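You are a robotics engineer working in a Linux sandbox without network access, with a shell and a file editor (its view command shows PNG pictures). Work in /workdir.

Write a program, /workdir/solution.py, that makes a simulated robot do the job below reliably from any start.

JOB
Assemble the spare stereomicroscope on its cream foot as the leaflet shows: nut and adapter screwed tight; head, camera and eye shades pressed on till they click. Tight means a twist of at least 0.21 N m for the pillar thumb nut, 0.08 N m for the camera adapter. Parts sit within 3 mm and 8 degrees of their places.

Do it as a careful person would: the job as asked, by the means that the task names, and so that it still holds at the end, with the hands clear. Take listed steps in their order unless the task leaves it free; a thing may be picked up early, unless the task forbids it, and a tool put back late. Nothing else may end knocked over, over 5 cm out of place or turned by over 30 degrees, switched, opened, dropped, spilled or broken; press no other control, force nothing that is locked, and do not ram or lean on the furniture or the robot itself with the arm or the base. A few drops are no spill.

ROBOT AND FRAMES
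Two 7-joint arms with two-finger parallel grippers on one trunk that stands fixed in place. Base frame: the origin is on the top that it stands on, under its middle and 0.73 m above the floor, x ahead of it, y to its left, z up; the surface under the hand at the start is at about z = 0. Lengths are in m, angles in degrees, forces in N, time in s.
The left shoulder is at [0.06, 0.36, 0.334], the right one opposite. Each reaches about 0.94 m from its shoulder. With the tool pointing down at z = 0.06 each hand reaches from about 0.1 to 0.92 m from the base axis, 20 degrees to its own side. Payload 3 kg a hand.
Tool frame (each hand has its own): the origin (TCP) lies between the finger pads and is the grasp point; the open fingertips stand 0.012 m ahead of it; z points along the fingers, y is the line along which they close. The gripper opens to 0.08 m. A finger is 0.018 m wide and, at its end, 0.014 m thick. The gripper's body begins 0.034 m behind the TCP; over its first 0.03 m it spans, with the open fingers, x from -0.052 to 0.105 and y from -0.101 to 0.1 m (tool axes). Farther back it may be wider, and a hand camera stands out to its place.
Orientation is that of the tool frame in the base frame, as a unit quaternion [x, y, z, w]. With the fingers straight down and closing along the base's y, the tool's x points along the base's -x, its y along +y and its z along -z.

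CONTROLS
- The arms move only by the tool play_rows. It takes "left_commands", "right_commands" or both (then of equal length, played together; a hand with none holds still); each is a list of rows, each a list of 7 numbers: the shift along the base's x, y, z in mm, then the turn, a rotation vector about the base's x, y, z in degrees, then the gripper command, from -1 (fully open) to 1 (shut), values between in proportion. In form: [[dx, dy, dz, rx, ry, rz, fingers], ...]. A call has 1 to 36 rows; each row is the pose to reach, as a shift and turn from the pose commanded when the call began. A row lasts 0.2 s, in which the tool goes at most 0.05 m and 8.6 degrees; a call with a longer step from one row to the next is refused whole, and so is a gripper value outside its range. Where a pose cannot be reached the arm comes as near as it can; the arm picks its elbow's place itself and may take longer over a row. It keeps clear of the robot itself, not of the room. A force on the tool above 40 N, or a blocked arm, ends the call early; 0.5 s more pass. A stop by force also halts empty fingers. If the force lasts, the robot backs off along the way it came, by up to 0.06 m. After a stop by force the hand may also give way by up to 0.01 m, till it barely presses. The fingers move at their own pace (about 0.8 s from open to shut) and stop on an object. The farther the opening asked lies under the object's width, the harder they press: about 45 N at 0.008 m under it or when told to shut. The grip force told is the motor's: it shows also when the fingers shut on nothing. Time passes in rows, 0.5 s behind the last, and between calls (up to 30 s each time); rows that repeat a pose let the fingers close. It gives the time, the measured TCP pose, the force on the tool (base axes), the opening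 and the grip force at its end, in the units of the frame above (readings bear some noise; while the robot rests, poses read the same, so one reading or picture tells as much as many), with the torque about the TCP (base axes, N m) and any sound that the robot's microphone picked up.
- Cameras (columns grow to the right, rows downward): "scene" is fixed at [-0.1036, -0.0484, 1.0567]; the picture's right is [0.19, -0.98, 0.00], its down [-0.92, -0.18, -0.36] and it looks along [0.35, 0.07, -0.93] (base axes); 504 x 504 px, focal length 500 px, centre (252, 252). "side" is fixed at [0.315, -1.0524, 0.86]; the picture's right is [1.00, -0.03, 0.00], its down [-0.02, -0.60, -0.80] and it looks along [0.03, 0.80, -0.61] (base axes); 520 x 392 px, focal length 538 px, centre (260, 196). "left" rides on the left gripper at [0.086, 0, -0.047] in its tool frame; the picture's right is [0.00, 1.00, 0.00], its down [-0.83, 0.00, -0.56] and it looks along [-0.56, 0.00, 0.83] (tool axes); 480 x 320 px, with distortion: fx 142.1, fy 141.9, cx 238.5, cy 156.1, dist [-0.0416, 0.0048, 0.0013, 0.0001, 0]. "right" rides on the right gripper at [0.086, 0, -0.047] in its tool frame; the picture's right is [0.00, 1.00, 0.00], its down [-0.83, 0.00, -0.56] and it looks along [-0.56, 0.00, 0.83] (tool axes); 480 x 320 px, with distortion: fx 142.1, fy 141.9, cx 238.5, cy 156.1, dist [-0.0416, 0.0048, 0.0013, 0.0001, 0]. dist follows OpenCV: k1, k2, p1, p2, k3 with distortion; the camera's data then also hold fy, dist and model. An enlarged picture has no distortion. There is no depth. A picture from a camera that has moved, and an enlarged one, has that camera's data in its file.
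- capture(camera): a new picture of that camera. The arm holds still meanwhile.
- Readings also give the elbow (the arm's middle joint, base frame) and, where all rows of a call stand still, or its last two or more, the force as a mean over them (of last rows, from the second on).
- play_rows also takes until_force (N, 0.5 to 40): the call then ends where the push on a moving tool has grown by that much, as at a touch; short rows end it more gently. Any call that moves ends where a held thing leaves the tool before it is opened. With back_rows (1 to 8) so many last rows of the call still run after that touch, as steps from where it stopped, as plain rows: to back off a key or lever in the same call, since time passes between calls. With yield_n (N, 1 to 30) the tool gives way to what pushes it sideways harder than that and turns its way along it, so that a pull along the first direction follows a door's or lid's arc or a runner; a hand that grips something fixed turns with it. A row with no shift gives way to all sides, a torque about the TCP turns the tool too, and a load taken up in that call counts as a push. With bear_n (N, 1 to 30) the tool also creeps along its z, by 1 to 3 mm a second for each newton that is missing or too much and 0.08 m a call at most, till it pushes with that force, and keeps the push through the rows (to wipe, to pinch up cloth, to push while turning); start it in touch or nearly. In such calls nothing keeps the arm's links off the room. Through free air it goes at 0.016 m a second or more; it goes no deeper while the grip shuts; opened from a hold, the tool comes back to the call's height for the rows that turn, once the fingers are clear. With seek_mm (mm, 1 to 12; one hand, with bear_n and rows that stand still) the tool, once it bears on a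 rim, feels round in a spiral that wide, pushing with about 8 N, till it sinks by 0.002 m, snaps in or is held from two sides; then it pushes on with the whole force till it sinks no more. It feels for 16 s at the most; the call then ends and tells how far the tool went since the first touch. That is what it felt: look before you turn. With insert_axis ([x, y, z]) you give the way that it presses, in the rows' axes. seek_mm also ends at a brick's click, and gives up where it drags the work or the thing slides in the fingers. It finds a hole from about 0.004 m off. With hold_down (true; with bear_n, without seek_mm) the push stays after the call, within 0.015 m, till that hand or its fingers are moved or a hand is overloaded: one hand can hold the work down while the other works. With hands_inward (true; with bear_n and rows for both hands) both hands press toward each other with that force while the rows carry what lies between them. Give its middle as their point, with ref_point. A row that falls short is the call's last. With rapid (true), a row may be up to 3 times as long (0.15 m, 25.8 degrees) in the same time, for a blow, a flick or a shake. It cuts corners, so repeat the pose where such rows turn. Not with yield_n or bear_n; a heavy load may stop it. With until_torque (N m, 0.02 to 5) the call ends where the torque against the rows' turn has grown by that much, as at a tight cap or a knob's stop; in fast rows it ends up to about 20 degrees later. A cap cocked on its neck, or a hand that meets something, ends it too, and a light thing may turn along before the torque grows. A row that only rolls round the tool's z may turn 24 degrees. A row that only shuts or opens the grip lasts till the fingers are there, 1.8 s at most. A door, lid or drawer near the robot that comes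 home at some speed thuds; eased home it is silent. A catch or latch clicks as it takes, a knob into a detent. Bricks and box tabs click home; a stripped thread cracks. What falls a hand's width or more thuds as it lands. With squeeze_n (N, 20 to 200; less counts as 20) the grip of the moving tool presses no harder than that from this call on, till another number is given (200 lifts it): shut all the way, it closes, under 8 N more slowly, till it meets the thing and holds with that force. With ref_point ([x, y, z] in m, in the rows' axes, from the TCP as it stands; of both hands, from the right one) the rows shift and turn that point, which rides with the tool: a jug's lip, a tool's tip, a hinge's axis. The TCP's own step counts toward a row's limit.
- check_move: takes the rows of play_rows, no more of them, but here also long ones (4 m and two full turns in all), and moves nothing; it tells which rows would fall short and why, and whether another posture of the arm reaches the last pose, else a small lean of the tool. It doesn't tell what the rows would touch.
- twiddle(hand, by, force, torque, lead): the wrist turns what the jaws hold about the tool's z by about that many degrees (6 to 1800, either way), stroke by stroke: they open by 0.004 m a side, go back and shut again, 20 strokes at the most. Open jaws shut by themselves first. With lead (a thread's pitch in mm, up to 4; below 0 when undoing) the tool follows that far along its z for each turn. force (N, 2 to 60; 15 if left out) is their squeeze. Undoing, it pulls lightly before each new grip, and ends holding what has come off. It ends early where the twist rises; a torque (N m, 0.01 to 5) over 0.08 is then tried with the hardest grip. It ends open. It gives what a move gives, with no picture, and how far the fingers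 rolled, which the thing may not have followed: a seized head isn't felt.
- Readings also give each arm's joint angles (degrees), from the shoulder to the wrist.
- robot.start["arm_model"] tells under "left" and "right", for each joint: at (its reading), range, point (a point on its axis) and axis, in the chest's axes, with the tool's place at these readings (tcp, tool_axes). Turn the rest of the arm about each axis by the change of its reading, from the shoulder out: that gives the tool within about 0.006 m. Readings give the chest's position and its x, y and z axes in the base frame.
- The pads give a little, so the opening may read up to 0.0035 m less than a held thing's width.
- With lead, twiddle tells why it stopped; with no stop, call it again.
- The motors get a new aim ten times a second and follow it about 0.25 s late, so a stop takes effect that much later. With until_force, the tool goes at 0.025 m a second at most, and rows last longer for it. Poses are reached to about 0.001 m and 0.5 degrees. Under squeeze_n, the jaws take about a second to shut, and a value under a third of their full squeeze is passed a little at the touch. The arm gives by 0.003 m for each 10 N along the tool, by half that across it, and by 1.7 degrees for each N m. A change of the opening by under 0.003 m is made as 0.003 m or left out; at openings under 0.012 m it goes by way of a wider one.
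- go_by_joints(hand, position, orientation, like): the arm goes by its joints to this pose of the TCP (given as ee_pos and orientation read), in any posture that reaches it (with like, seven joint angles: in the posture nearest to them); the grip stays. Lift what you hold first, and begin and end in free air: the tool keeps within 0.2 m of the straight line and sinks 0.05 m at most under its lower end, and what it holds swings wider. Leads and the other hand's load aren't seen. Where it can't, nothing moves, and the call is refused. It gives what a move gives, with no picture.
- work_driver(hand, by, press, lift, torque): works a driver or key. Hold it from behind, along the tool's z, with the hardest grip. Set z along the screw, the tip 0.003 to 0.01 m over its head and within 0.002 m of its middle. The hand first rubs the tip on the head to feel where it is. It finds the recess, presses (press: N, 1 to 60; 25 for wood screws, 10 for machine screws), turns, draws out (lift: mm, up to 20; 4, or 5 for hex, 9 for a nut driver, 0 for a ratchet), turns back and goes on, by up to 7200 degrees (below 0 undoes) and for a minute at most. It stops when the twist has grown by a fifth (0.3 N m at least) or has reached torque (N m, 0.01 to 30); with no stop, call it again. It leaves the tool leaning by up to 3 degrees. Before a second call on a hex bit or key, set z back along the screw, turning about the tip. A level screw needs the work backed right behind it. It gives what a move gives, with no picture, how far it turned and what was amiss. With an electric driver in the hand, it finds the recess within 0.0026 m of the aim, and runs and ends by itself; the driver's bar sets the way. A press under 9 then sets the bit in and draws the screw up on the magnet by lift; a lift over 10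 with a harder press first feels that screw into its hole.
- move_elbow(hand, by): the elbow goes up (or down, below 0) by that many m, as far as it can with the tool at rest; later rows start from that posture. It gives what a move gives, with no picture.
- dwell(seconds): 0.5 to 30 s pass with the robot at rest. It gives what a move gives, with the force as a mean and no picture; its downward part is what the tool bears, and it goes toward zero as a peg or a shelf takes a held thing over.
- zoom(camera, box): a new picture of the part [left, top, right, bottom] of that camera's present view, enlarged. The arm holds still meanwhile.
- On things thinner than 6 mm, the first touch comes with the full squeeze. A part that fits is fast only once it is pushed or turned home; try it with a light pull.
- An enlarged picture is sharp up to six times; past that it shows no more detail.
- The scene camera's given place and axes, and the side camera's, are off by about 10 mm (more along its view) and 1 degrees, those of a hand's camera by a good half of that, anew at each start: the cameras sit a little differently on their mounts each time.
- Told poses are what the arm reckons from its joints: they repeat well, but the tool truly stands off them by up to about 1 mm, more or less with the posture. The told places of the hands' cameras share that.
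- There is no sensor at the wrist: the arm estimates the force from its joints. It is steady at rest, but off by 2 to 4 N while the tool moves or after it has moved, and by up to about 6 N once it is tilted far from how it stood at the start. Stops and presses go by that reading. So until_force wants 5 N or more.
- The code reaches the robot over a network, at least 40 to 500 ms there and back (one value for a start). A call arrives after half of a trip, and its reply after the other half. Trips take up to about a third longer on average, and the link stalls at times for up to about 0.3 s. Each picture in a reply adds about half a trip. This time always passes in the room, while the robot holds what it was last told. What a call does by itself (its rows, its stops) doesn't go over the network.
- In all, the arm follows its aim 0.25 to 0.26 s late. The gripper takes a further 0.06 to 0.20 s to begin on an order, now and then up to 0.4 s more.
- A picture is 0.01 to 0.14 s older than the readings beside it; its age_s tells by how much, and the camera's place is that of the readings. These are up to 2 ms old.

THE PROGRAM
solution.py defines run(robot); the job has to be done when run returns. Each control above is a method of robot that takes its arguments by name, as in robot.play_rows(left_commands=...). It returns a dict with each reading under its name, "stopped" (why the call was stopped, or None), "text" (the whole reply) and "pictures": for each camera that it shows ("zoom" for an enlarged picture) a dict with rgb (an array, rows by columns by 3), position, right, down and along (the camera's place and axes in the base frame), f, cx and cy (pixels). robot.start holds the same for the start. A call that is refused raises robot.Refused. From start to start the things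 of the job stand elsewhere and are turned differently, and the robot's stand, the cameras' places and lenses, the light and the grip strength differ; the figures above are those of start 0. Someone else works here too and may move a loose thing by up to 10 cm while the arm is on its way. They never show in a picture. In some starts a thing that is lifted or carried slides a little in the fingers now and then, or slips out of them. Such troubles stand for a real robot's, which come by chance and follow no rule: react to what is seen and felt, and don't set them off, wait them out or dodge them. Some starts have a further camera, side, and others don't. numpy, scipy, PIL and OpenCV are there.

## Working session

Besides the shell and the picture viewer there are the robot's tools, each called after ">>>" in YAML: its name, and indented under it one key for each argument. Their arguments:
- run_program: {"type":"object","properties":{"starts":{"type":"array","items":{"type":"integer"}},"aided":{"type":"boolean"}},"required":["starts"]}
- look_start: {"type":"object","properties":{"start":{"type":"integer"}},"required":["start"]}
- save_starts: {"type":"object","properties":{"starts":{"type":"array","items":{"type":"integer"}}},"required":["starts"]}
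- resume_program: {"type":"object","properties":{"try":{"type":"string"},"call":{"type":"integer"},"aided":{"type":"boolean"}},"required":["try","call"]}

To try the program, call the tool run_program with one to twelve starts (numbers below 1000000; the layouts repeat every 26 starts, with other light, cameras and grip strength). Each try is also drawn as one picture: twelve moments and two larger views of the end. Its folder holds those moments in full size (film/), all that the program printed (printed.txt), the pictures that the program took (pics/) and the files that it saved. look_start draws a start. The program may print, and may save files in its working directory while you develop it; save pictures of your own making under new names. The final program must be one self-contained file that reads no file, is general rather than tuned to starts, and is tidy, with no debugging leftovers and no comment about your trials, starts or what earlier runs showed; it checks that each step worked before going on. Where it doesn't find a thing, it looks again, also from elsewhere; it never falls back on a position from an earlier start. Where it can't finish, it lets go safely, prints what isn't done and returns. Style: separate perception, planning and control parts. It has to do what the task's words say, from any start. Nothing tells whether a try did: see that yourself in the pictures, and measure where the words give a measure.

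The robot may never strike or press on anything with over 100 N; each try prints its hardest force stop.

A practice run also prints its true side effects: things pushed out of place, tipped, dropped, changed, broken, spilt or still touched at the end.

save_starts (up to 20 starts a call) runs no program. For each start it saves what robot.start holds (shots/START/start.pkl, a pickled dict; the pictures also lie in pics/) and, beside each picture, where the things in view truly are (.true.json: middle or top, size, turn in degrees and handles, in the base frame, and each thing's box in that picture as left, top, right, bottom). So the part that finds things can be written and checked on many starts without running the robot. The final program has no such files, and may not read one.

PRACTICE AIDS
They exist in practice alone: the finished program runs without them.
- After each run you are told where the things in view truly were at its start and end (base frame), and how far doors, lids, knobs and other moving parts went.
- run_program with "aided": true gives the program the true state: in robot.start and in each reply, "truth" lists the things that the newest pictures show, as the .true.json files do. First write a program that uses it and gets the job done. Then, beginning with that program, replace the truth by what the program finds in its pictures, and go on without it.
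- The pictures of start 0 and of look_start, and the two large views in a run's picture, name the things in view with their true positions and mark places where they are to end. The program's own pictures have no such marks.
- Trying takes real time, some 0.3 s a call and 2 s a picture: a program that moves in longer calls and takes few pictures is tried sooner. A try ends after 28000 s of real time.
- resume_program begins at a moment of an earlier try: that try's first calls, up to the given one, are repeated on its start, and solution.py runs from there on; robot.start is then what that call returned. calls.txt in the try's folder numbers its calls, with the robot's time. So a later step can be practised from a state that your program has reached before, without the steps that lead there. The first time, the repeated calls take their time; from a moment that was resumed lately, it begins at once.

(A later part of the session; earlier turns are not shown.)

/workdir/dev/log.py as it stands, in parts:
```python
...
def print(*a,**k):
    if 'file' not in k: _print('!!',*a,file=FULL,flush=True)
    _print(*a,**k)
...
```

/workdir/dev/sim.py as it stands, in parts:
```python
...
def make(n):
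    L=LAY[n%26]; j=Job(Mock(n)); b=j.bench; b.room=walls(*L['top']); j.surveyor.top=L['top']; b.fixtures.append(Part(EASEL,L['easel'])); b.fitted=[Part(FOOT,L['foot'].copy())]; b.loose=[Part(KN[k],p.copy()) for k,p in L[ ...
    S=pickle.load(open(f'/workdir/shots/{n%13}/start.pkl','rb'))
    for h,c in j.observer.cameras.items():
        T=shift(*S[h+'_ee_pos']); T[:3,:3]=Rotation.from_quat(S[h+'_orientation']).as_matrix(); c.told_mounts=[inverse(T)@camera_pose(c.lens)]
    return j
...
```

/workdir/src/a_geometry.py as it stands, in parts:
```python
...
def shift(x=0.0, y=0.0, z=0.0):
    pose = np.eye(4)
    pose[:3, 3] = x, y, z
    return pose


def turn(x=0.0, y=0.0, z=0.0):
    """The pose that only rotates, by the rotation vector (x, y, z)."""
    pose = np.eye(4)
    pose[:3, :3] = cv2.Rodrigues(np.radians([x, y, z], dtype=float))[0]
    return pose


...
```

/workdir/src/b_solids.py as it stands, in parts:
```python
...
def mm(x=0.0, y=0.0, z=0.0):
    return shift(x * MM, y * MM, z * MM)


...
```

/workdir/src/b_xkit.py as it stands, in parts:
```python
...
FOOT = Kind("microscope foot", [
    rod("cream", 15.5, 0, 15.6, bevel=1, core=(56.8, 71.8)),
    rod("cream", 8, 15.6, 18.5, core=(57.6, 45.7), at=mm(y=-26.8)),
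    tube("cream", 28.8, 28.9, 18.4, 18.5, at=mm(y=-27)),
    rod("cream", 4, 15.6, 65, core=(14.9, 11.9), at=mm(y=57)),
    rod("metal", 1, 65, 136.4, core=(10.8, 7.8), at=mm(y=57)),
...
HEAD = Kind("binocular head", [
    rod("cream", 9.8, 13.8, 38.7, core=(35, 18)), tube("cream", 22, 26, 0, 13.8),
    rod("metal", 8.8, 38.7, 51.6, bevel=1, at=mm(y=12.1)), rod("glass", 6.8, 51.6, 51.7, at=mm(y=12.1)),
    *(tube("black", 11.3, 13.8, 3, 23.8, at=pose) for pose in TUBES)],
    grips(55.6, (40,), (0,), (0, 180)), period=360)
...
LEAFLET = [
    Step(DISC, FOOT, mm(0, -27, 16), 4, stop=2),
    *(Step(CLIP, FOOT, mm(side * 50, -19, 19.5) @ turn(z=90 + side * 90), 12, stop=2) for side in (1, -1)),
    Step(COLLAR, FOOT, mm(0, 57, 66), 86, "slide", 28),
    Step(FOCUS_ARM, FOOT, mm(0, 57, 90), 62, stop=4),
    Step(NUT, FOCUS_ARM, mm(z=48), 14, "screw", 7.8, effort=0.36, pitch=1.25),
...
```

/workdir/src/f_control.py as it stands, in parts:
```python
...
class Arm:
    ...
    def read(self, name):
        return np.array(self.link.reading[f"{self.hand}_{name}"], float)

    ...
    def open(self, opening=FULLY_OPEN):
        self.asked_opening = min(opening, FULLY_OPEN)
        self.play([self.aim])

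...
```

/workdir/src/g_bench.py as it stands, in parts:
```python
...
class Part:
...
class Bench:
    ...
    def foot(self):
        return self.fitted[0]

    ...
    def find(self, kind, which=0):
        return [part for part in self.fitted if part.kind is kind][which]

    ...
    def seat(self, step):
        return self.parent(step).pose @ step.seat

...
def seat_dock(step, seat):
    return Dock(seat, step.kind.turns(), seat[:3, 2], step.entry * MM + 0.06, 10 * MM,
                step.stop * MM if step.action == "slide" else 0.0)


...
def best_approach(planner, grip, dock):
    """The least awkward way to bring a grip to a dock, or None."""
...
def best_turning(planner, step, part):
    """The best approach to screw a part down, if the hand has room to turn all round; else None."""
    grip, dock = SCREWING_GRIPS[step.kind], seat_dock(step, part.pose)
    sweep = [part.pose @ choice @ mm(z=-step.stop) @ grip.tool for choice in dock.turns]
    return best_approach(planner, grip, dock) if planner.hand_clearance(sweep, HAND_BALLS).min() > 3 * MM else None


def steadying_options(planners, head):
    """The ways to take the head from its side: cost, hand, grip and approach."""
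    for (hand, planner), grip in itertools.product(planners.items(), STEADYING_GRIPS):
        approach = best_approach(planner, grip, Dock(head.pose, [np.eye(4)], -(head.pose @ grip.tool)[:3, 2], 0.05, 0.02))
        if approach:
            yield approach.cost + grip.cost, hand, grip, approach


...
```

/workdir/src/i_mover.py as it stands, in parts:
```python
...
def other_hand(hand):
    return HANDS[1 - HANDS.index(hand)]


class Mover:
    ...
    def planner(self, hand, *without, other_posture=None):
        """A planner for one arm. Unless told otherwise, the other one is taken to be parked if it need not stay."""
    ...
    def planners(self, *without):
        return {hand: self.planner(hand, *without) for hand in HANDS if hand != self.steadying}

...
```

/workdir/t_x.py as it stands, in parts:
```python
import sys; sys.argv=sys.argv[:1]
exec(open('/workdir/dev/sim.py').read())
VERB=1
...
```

View /workdir/m.png

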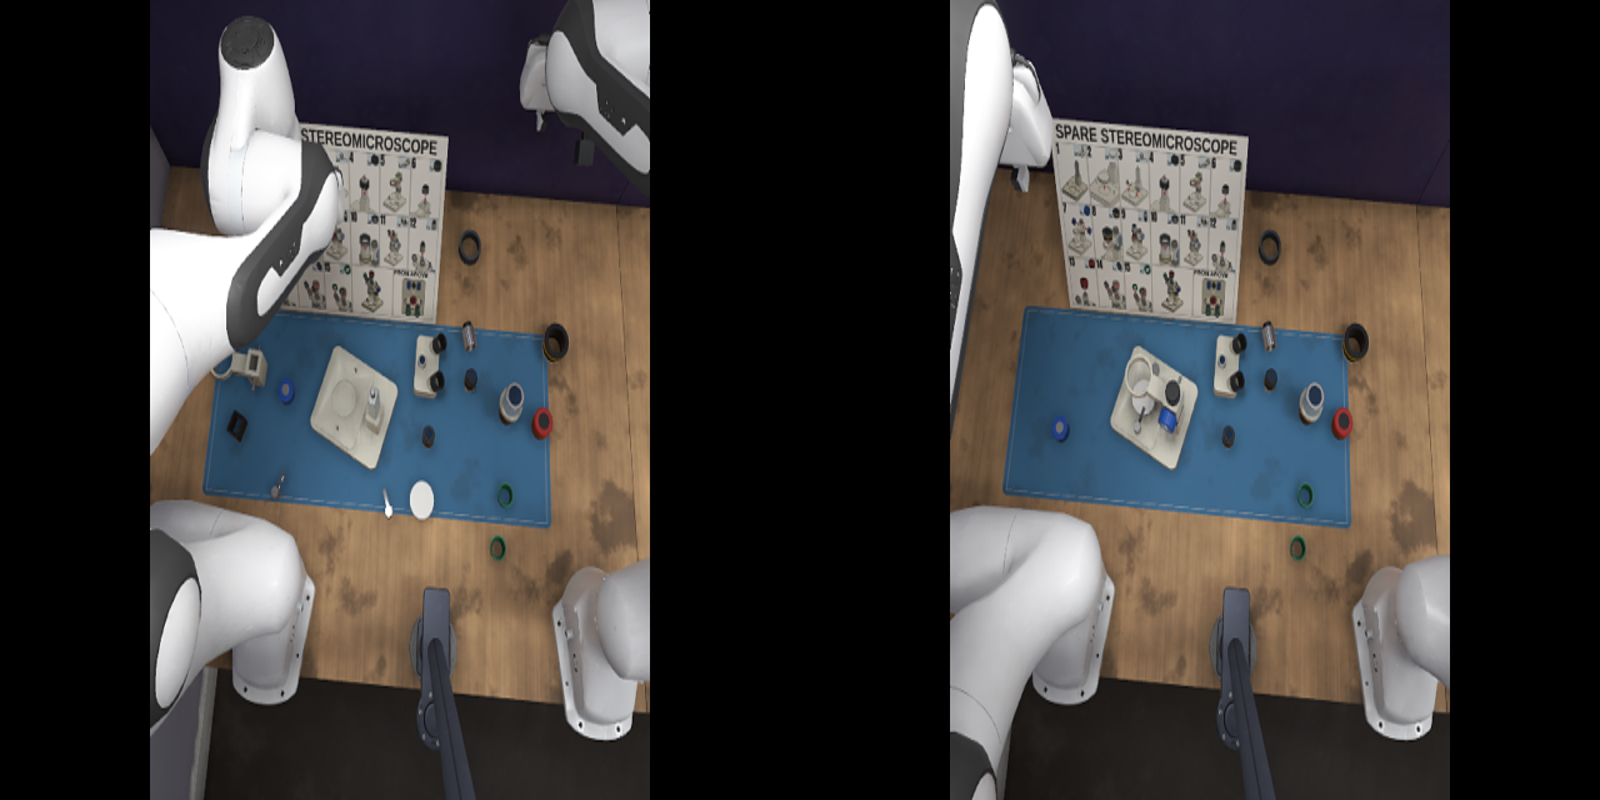

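```bash
cd /workdir && export OMP_NUM_THREADS=1 OPENBLAS_NUM_THREADS=1; cat > dev/yawmap.py <<'E'
import sys; A=sys.argv[1:]; sys.argv=sys.argv[:1]
exec(open('/workdir/dev/sim.py').read())
def costs(j,pose):
    b=j.bench; b.loose=[]; b.fitted=[Part(FOOT,pose)]; out=[]
    for step in LEAFLET:
        pl=j.mover.planners(); d=seat_dock(step,b.seat(step)); best=np.inf
        for g in sorted(step.kind.grips,key=lambda g:g.cost):
            for h in pl:
                if g.cost<best-1:
                    a=best_approach(pl[h],g,d)
                    if a: best=min(best,a.cost+g.cost)
        out.append(best)
        if step.action=='screw':
            part=b.perched=Part(step.kind,b.seat(step)@mm(z=step.stop)); best=np.inf
            if step.parent is HEAD:
                for c,h,g,a in sorted(steadying_options(j.mover.planners(),b.find(HEAD)),key=lambda o:o[0]):
                    t=best_turning(j.mover.planner(other_hand(h),part,other_posture=a.inner),step,part)
                    if t: best=c+t.cost; break
            else: best=min([t.cost for p in j.mover.planners(part).values() for t in [best_turning(p,step,part)] if t],default=np.inf)
            out.append(best); b.perched=None
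        b.fitted.append(Part(step.kind,b.seat(step)))
    return out
n=int(A[0]); j=make(n); p0=j.bench.foot.pose
print('     dis cl1 cl2 col arm nut scr wh1 wh2 lig obj zoo hea ada hol cam ey1 ey2 sh1 sh2')
for yaw in eval(A[1]):
    t=time.time(); c=costs(j,shift(*p0[:2,3])@turn(z=yaw)); print('%4d'%yaw,*['%3.0f'%x if x<99 else '  X' for x in c],round(time.time()-t),'s',flush=True)
E
(python3 dev/yawmap.py 20 'range(0,360,15)' > /tmp/a.txt 2>&1 & python3 dev/yawmap.py 1 'range(0,360,15)' > /tmp/b.txt 2>&1; wait); cat /tmp/a.txt /tmp/b.txt | cut -c1-200
```

```text
     dis cl1 cl2 col arm nut scr wh1 wh2 lig obj zoo hea ada hol cam ey1 ey2 sh1 sh2
   0   2   1   1   3   1   0   0   X   X   0   0   0   0   3   X   0   0   0   0   0 4 s
  15   2   1   1   3   1   0   0   X   3   0   0   0   1   4   7   0   0   0   0   0 9 s
  30   2   1   1   3   1   0   0   5   4   0   0   0   1   4   8   0   0   0   0   0 6 s
  45   2   1   1   3   1   0   0   1   3   0   0   0   1   4   9   0   0   0   0   0 5 s
  60   1   1   1   3   1   1   0   0   1   0   1   0   1   4   1   0   0   0   0   0 3 s
  75   1   1   1   3   1   0   0   0   0   0   0   0   1   4   1   0   0   0   0   0 2 s
  90   1   1   1   3   1   0   0   1   0   0   0   0   0   3   1   0   0   0   0   0 2 s
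 105   1   1   1   3   1   0   0   4   0   0   0   0   0   3   2   0   0   0   0   0 3 s
 120   2   2   1   3   1   0   0   X   0   0   0   0   0   3   2   0   0   0   0   0 4 s
 135   1   2   1   3   1   0   0   X   1   0   0   0   0   2   X   1   0   0   0   0 4 s
 150   1   2   1   3   1   0   0   X   4   0   0   0   0   3   X   1   0   0   0   0 4 s
 165   1   2   1   3   1   0   0   4   X   0   0   0   1   2   X   1   1   0   1   0 8 s
 180   1   1   1   3   1   1   0   2   X   0   0   1   1   3   X   1   2   1   2   1 6 s
 195   1   1   1   3   1   0   0   3   X   0   0   1   1   3   X   1   3   2   2   1 9 s
 210   1   1   1   3   1   0   0   3   X   0   0   0   1   3   9   1   4   2   4   2 14 s
 225   1   1   1   3   1   0   0   1   X   0   0   0   1   3   7   1   3   3   3   2 11 s
 240   1   1   1   3   1   0   0   0   5   0   0   0   1   3   1   1   2   4   2   3 10 s
 255   2   2   1   3   1   0   0   0   1   0   0   0   1   3   1   1   2   3   2   3 9 s
 270   2   1   2   3   1   0   0   0   0   0   0   0   0   3   4   1   2   3   2   2 9 s
 285   2   1   2   3   1   0   0   1   0   0   0   0   0   3   3   1   0   1   0   1 10 s
 300   2   1   2   3   1   1   0   4   1   0   0   0   0   3   3   1   0   0   0   0 7 s
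 315   2   1   2   3   1   0   0   X   3   0   0   1   1   3   3   1   0   0   0   0 8 s
 330   2   1   1   3   1   0   0   X   X   0   0   0   0   3   X   1   0   0   0   0 2 s
 345   2   1   1   3   1   0   0   X   X   0   0   0   0   3   X   1   0   0   0   0 3 s
     dis cl1 cl2 col arm nut scr wh1 wh2 lig obj zoo hea ada hol cam ey1 ey2 sh1 sh2
   0   2   1   1   3   1   0   0   X   3   0   0   0   0   3   8   0   0   0   0   0 4 s
  15   2   1   1   3   1   0   0   X   3   0   0   0   0   3   5   0   0   0   0   0 4 s
  30   2   1   1   3   1   0   0   4   2   0   0   1   0   3   9   0   0   0   0   0 5 s
  45   1   1   1   3   1   0   0   1   4   0   0   1   0   3   X   0   0   0   0   0 9 s
  60   1   1   1   3   1   0   0   0   5   0   0   1   1   3   1   0   0   0   0   0 4 s
  75   1   1   1   3   1   0   0   0   3   0   0   1   0   3   1   0   0   0   0   0 3 s
  90   1   1   1   3   1   0   0   1   1   0   0   0   0   3   1   0   0   0   0   0 2 s
 105   1   2   1   3   1   0   0   2   0   0   0   1   0   3   1   0   0   0   0   0 3 s
 120   1   1   1   3   1   0   0   4   1   0   0   1   1   3   4   0   0   0   0   0 4 s
 135   2   1   1   3   1   0   0   2   3   0   0   1   1   3  12   0   0   0   0   0 5 s
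 150   2   1   1   3   1   0   0   3   X   0   0   1   1   3   6   0   0   0   0   0 4 s
 165   2   1   1   3   1   0   0   3   X   0   0   1   1   3   3   0   0   0   0   0 3 s
 180   2   1   1   3   1   0   0   2   X   0   0   1   0   3   X   0   0   0   0   0 3 s
 195   2   1   1   3   1   0   0   2   X   0   0   1   0   3   3   0   1   0   1   0 5 s
 210   2   1   1   3   1   0   0   4   X   0   0   0   0   3   6   0   0   1   0   1 9 s
 225   2   1   1   3   1   0   0   3   X   0   0   0   0   3   2   0   0   0   0   0 4 s
 240   2   1   1   3   1   0   0   2   4   0   0   0   0   3   1   0   0   0   1   0 3 s
 255   2   1   1   3   1   0   0   1   1   0   0   0   0   3   2   0   0   1   0   1 2 s
 270   2   1   1   3   1   0   0   1   1   0   0   0   0   3   2   0   0   0   0   0 1 s
 285   2   1   2   3   1   0   0   2   1   0   0   0   0   3   1   0   0   0   0   0 1 s
 300   2   1   2   3   1   0   0   X   1   0   0   0   0   3   1   0   0   0   0   0 1 s
 315   2   1   1   3   1   0   0   X   3   0   0   0   0   3   8   0   0   0   0   0 5 s
 330   2   1   1   3   1   0   0   X   1   0   0   0   0   3   3   0   0   0   1   0 4 s
 345   2   1   1   3   1   0   0   X   1   0   0   0   0   3   7   0   0   0   0   1 3 s
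```

```bash
cd /workdir && ls && ls src dev && wc -l src/*.py && cat mk.sh
```

```text
dev
m.png
m2.png
mk.sh
pics
runs
shots
solution.py
src
start0
t_x.py
tools_m.py
dev:
addlay.py
ba.pkl
ba.py
base0.py
base1.py
cache.py
cor0.pkl
cover.py
d.sh
drop.py
ed.py
emb.py
emb_out.py
exam.py
exp.py
exp1.py
exp_collect.py
exp_probe.py
exp_survey.py
exp_under.py
few.py
find_all.sh
job1.py
layouts.pkl
lib.py
loads.pkl
loads.py
log.py
mc.py
mc_base.py
mock.py
only_survey.py
pic.py
prep.py
probe.py
probe_data.pkl
rect.py
s.sh
shapes.txt
shapes0.py
show.py
shv.py
sim.py
sim_all.sh
st.py
stand.py
sv.py
t.py
t_dbg.py
t_easel.py
t_exam.py
t_find.py
t_guard.py
t_h.py
t_kin.py
t_ld.py
t_load.py
t_match.py
t_merit.py
t_mount.py
t_null.py
t_probe.py
t_probe2.py
t_probe3.py
t_rests.py
t_room.py
t_route.py
t_spare.py
t_x.py
t_y.py
vis.py
why.py
yawmap.py

src:
a_geometry.py
b_solids.py
b_xkit.py
c_vision.py
c_wsurvey.py
d_kinematics.py
e_planning.py
f_control.py
g_bench.py
h_eyes.py
i_mover.py
j_observer.py
k_handler.py
l_job.py
   103 src/a_geometry.py
   132 src/b_solids.py
   207 src/b_xkit.py
   307 src/c_vision.py
   162 src/c_wsurvey.py
    95 src/d_kinematics.py
   321 src/e_planning.py
   133 src/f_control.py
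   325 src/g_bench.py
   124 src/h_eyes.py
   106 src/i_mover.py
   316 src/j_observer.py
   201 src/k_handler.py
   277 src/l_job.py
  2809 total
#!/bin/bash
cd /workdir; cat src/[a-l]_*.py "$@" > solution.py; python3 -m pyflakes solution.py 2>/dev/null | head; python3 -c "import runpy; runpy.run_path('solution.py')"; rm -f detail.txt
```

```bash
cd /workdir && cat src/l_job.py
```

```text
# ======================================================================================
# The job
# ======================================================================================

class Job:
    ATTEMPTS = 12
    AWKWARD = 11        # the cost of a transfer from which it is worth making way for a better one

    def __init__(self, robot):
        self.bench = Bench()
        self.mover = Mover(Link(robot), self.bench)
        self.observer = Observer(self.mover)
        self.surveyor = Surveyor(self.mover, self.observer)
        self.handler = Handler(self.mover, self.observer)
        self.troubles, self.attempted, self.relayed = [], None, []

    def penalty(self, hand, grip):
        """What speaks against a hand and a grip from the troubles of the present step."""
        surplus = sum(1 if hand == other else -1 for other, _ in self.troubles)
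        return 3 * max(surplus, 0) + 3 * sum(grip is used for _, used in self.troubles)

    def holder(self):
        return next((hand for hand, load in self.mover.loads.items() if load), None)

    def plan_fetch(self, part, step, *without):
        """The best transfer of a part to its seat, or None. A part to be pressed has to be held near its axis."""
        perched, choices = part is self.bench.perched, part.kind.grips
        source = replace(seat_dock(step, part.pose), depth=0.0) if perched else table_dock(part)
        if part.toppled and not perched:
            choices = choices + [grip for grip in spare_grips(part.kind)
                                 if step.action != "press" or np.hypot(*grip.tool[:2, 3]) < 0.016]
        return best_transfer(self.mover.planners(part, *without), choices, source,
                             [seat_dock(step, self.bench.seat(step))], self.penalty)

    def plan_relay(self, part, *without):
        """The best transfer of a part to a roomy spot, the right way up or else as near to that as can be; or None."""
        kind, source, planners = part.kind, table_dock(part), self.mover.planners(part, *without)
        spots, spare = free_spots(self.bench), [grip for grip in spare_grips(kind) if source.over_table(grip).any()]
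        for rest in [kind.usual_rest] + [rest for rest in kind.rests[1:] if rest[2, 2] > part.pose[2, 2] - 0.1]:
            best = None
            for targets in spot_docks(spots, kind, rest):
                transfer = best_transfer(planners, kind.grips + spare, source, targets, self.penalty)
                if transfer and (not best or transfer.cost < best.cost - 2):
                    best = transfer
                if best and best.cost < self.AWKWARD:
                    break
            if best:
                return best
        return None

    def redirect(self, hand, docks):
        """Plans anew where a hand takes its load, as it holds it now. Tells whether one of the docks will do."""
        load, planner = self.mover.loads[hand], self.mover.planner(hand)
        grip = Grip(inverse(load.in_tool), load.grip.width, 0.0)
        place = next(filter(None, (best_approach(planner, grip, dock) for dock in docks)), None)
        load.place = place or load.place
        return bool(place)

    def put_down(self, hand):
        kind, spots = self.mover.loads[hand].part.kind, free_spots(self.bench)
        places = (dock for rest in kind.rests for docks in spot_docks(spots, kind, rest) for dock in docks)
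        if not self.redirect(hand, places):
            raise Trouble(f"there is no place to put the {kind.name} down")
        self.handler.set_down(hand)

    def next_move(self, part, step, *without):
        """The transfer that best takes a part toward its seat, straight or by way of the table, and the whole cost."""
        straight = self.plan_fetch(part, step, *without)
        options = [(straight.cost if straight else np.inf, straight)]
        relay = options[0][0] > self.AWKWARD and self.plan_relay(part, *without)
        if relay:
            after = self.plan_fetch(Part(part.kind, relay.place.landing), step, part, *without)
            if after or part.toppled:
                options.append((relay.cost + (after.cost if after else 25) + 15 * self.relayed.count(part), relay))
        return min(options, key=lambda option: option[0])

    def in_the_way(self, part, step, limit):
        """The loose parts without which a part would get toward its seat for less than `limit`, the worst first."""
        others = [other for other in self.bench.loose if other is not part]
        cost, transfer = self.next_move(part, step, *others)
        if cost >= limit:
            return []
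        hindrances = {}
        for other in others:
            planner = self.mover.planner(transfer.hand, part, *(rest for rest in others if rest is not other))
            hindered = best_transfer({transfer.hand: planner}, [transfer.grip], transfer.pick.dock, [transfer.place.dock],
                                     self.penalty)
            hindrances[other] = hindered.cost - transfer.cost if hindered else np.inf
        return sorted((other for other in others if hindrances[other] > 2), key=hindrances.get, reverse=True)

    def choose(self, step):
        """The part to move next for this step, and its transfer if it has one."""
        self.bench.reseat()
        parts = [self.bench.perched] if self.bench.perched else [p for p in self.bench.loose if p.kind is step.kind]
        cost, transfer, part = min(((*self.next_move(part, step), part) for part in sorted(parts, key=lambda p: p.toppled)),
                                   key=lambda option: option[0])
        for hindered in parts if cost > self.AWKWARD + 4 else ():
            for other in self.in_the_way(hindered, step, cost - 8):
                relay = self.relayed.count(other) < 2 and self.plan_relay(other)
                if relay and relay.cost < cost - 4:
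                    return other, relay
        return part, transfer

    def push_clear(self, part):
        """Shoves a part to where it can be taken. One that is out of reach for that too is looked for anew."""
        if part is self.bench.perched:
            raise Trouble(f"no hand can take the {part.kind.name} on its seat")
        shove = best_shove(self.mover.planners(), self.mover.planners(part), self.bench, part)
        if not shove:
            self.bench.forget(part)
            raise Surprise(f"no hand can bring the {part.kind.name} to its seat")
        self.handler.shove(shove, part)

    def fetch(self, step):
        """Takes a part for this step with a hand that can bring it to its seat, after any moves that this needs."""
        if step.kind in self.surveyor.missing() and not any(part.kind is step.kind for part in self.bench.loose):
            self.surveyor.review(step.kind)
        for _ in range(8):
            part, transfer = self.choose(step)
            if not transfer:
                self.push_clear(part)
                continue
            self.attempted = transfer.hand, transfer.grip
            self.handler.pick(transfer, part, step)
            if transfer.place.dock.fall is None:
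                return
            self.relayed.append(part)
            self.handler.set_down(transfer.hand)
        raise Trouble(f"the {step.kind.name} gets no nearer to its seat")

    def steady_head(self, offset, step=None):
        """Takes the head from its side and sets it right, so that the other hand has room for a step's screwing."""
        options = steadying_options(self.mover.planners(), self.bench.find(HEAD))
        for _, hand, grip, approach in sorted(options, key=lambda option: option[0] + self.penalty(*option[1:3])):
            planner = self.mover.planner(other_hand(hand), self.bench.perched, other_posture=approach.inner)
            if step is None or best_turning(planner, step, self.bench.perched):
                self.attempted = hand, grip
                return self.handler.steady_head(hand, grip, approach, offset)
        raise Trouble("no hand can steady the head")

    def tighten(self, step):
        """Screws the perched part down. Returns the hand that did it."""
        if step.parent is HEAD:
            self.steady_head(turn(z=self.bench.head_turn), step)
        part, grip = self.bench.perched, SCREWING_GRIPS[step.kind]
        options = [(approach.cost + self.penalty(hand, grip), hand, approach)
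                   for hand, planner in self.mover.planners(part).items()
                   for approach in [best_turning(planner, step, part)] if approach]
        if not options:
            raise Trouble(f"no hand can turn the {step.kind.name}")
        _, hand, approach = min(options, key=lambda option: option[0])
        if not self.handler.screw(hand, approach, step):
            self.handler.inspect(hand, step)
            raise Trouble(f"the {step.kind.name} turns without getting tight")
        return hand

    def place(self, step):
        """Puts this step's part on its parent. Returns the hand that did it."""
        if not self.holder():
            self.fetch(step)
        hand = self.holder()
        self.handler.mount(hand, step)
        return hand

    def attempt(self, step):
        if step.action == "press":
            self.place(step)
            return
        if step.action != "screw":
            hand = self.place(step)
        else:
            if not self.bench.perched:
                self.handler.inspect(self.place(step), step)
            hand = self.tighten(step)
        offset = self.handler.inspect(hand, step)
        askew = abs(wrap(heading(offset), step.kind.period)) if step.kind.period else 0
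        if offset[2, 3] > 2.8 * MM or max(angle_between(offset[:3, 2], UP), askew) > 6:
            raise Trouble(f"the {step.kind.name} sits {offset[2, 3] / MM:.0f} mm high and {askew:.0f} degrees off")

    def free_hands(self):
        """Gets the hands out of their docks. Returns the hand, if any, that left its load in its dock."""
        emptied = None
        for hand, arm in self.mover.arms.items():
            load, docked = self.mover.loads[hand], self.mover.exits[hand] is not None
            if hand != self.mover.steadying:
                self.mover.withdraw(hand)
            if load and not arm.grasps(load.grip.width):
                self.mover.loads[hand], emptied = None, hand if docked else None
        self.handler.free_head()
        return emptied

    def over_seat(self, hand, step):
        aside = (inverse(self.bench.seat(step)) @ self.mover.arms[hand].pose)[:2, 3]
        return np.linalg.norm(aside) < step.kind.radius + 0.02

    def recover(self, step, trouble):
        """Finds out how things stand after a trouble. A part that would not go in twice is put down for a new grip."""
        emptied = self.free_hands()
        if emptied and self.over_seat(emptied, step):
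            with suppress(Surprise):
                self.handler.inspect(emptied, step)
        if isinstance(trouble, Surprise):
            self.surveyor.review(step.kind)
        hand = self.holder()
        if hand:
            load = self.mover.loads[hand]
            load.failures += 1
            if load.failures > 1 or load.part.kind is not step.kind or not self.redirect(
                    hand, [seat_dock(step, self.bench.seat(step))]):
                self.put_down(hand)

    def prepare(self):
        self.mover.lift_hands()
        for _ in range(3):
            try:
                return self.surveyor.explore()
            except Trouble as trouble:
                print(f"Looking over the bench: {trouble}")
        raise Trouble("the bench could not be surveyed")

    def do(self, step):
        self.troubles, self.attempted, self.relayed, last = [], None, [], None
        for _ in range(self.ATTEMPTS):
            try:
                if last:
                    self.recover(step, last)
                self.attempt(step)
            except Trouble as trouble:
                print(f"{step.kind.name}: {trouble}")
                self.troubles += [self.attempted] if self.attempted else []
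                self.attempted, last = None, trouble
            else:
                self.bench.fitted.append(Part(step.kind, self.bench.seat(step)))
                self.bench.perched = None
                return
        raise Trouble(f"the {step.kind.name} could not be fitted")

    def centre_head(self):
        """Looks whether the pressing has pushed or turned the head aside in its loose fit, and sets it right."""
        for attempt in range(4):
            offset, head = self.observer.head_offset(), self.bench.find(HEAD)
            carried = self.bench.fitted[self.bench.fitted.index(head):]
            centres = transform(inverse(head.pose), [part.centre for part in carried])
            miss = np.linalg.norm(transform(offset, centres) - centres, axis=1).max() / MM
            if miss < (2, 2, 2.5, 3)[attempt]:
                return
            if attempt < 3:
                with suppress(Trouble):
                    self.steady_head(offset)
                self.free_hands()
        raise Trouble(f"the head stays {miss:.0f} mm beside its place")

    def let_go(self):
        """Puts down what is still held and takes both arms away, as far as that can be done safely."""
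        with suppress(Trouble):
            self.free_hands()
            if self.holder():
                self.put_down(self.holder())
        for hand in HANDS:
            with suppress(Trouble):
                self.mover.park(hand)

    def run(self):
        try:
            self.prepare()
            for step in LEAFLET:
                self.do(step)
            self.centre_head()
            print("The microscope is assembled.")
        except Trouble as trouble:
            left = [step.kind.name for step in LEAFLET[max(len(self.bench.fitted) - 1, 0):]]
            print(f"Stopped: {trouble}. Not fitted: {', '.join(left) or 'nothing'}.")
        self.let_go()


def run(robot):
    Job(robot).run()
```

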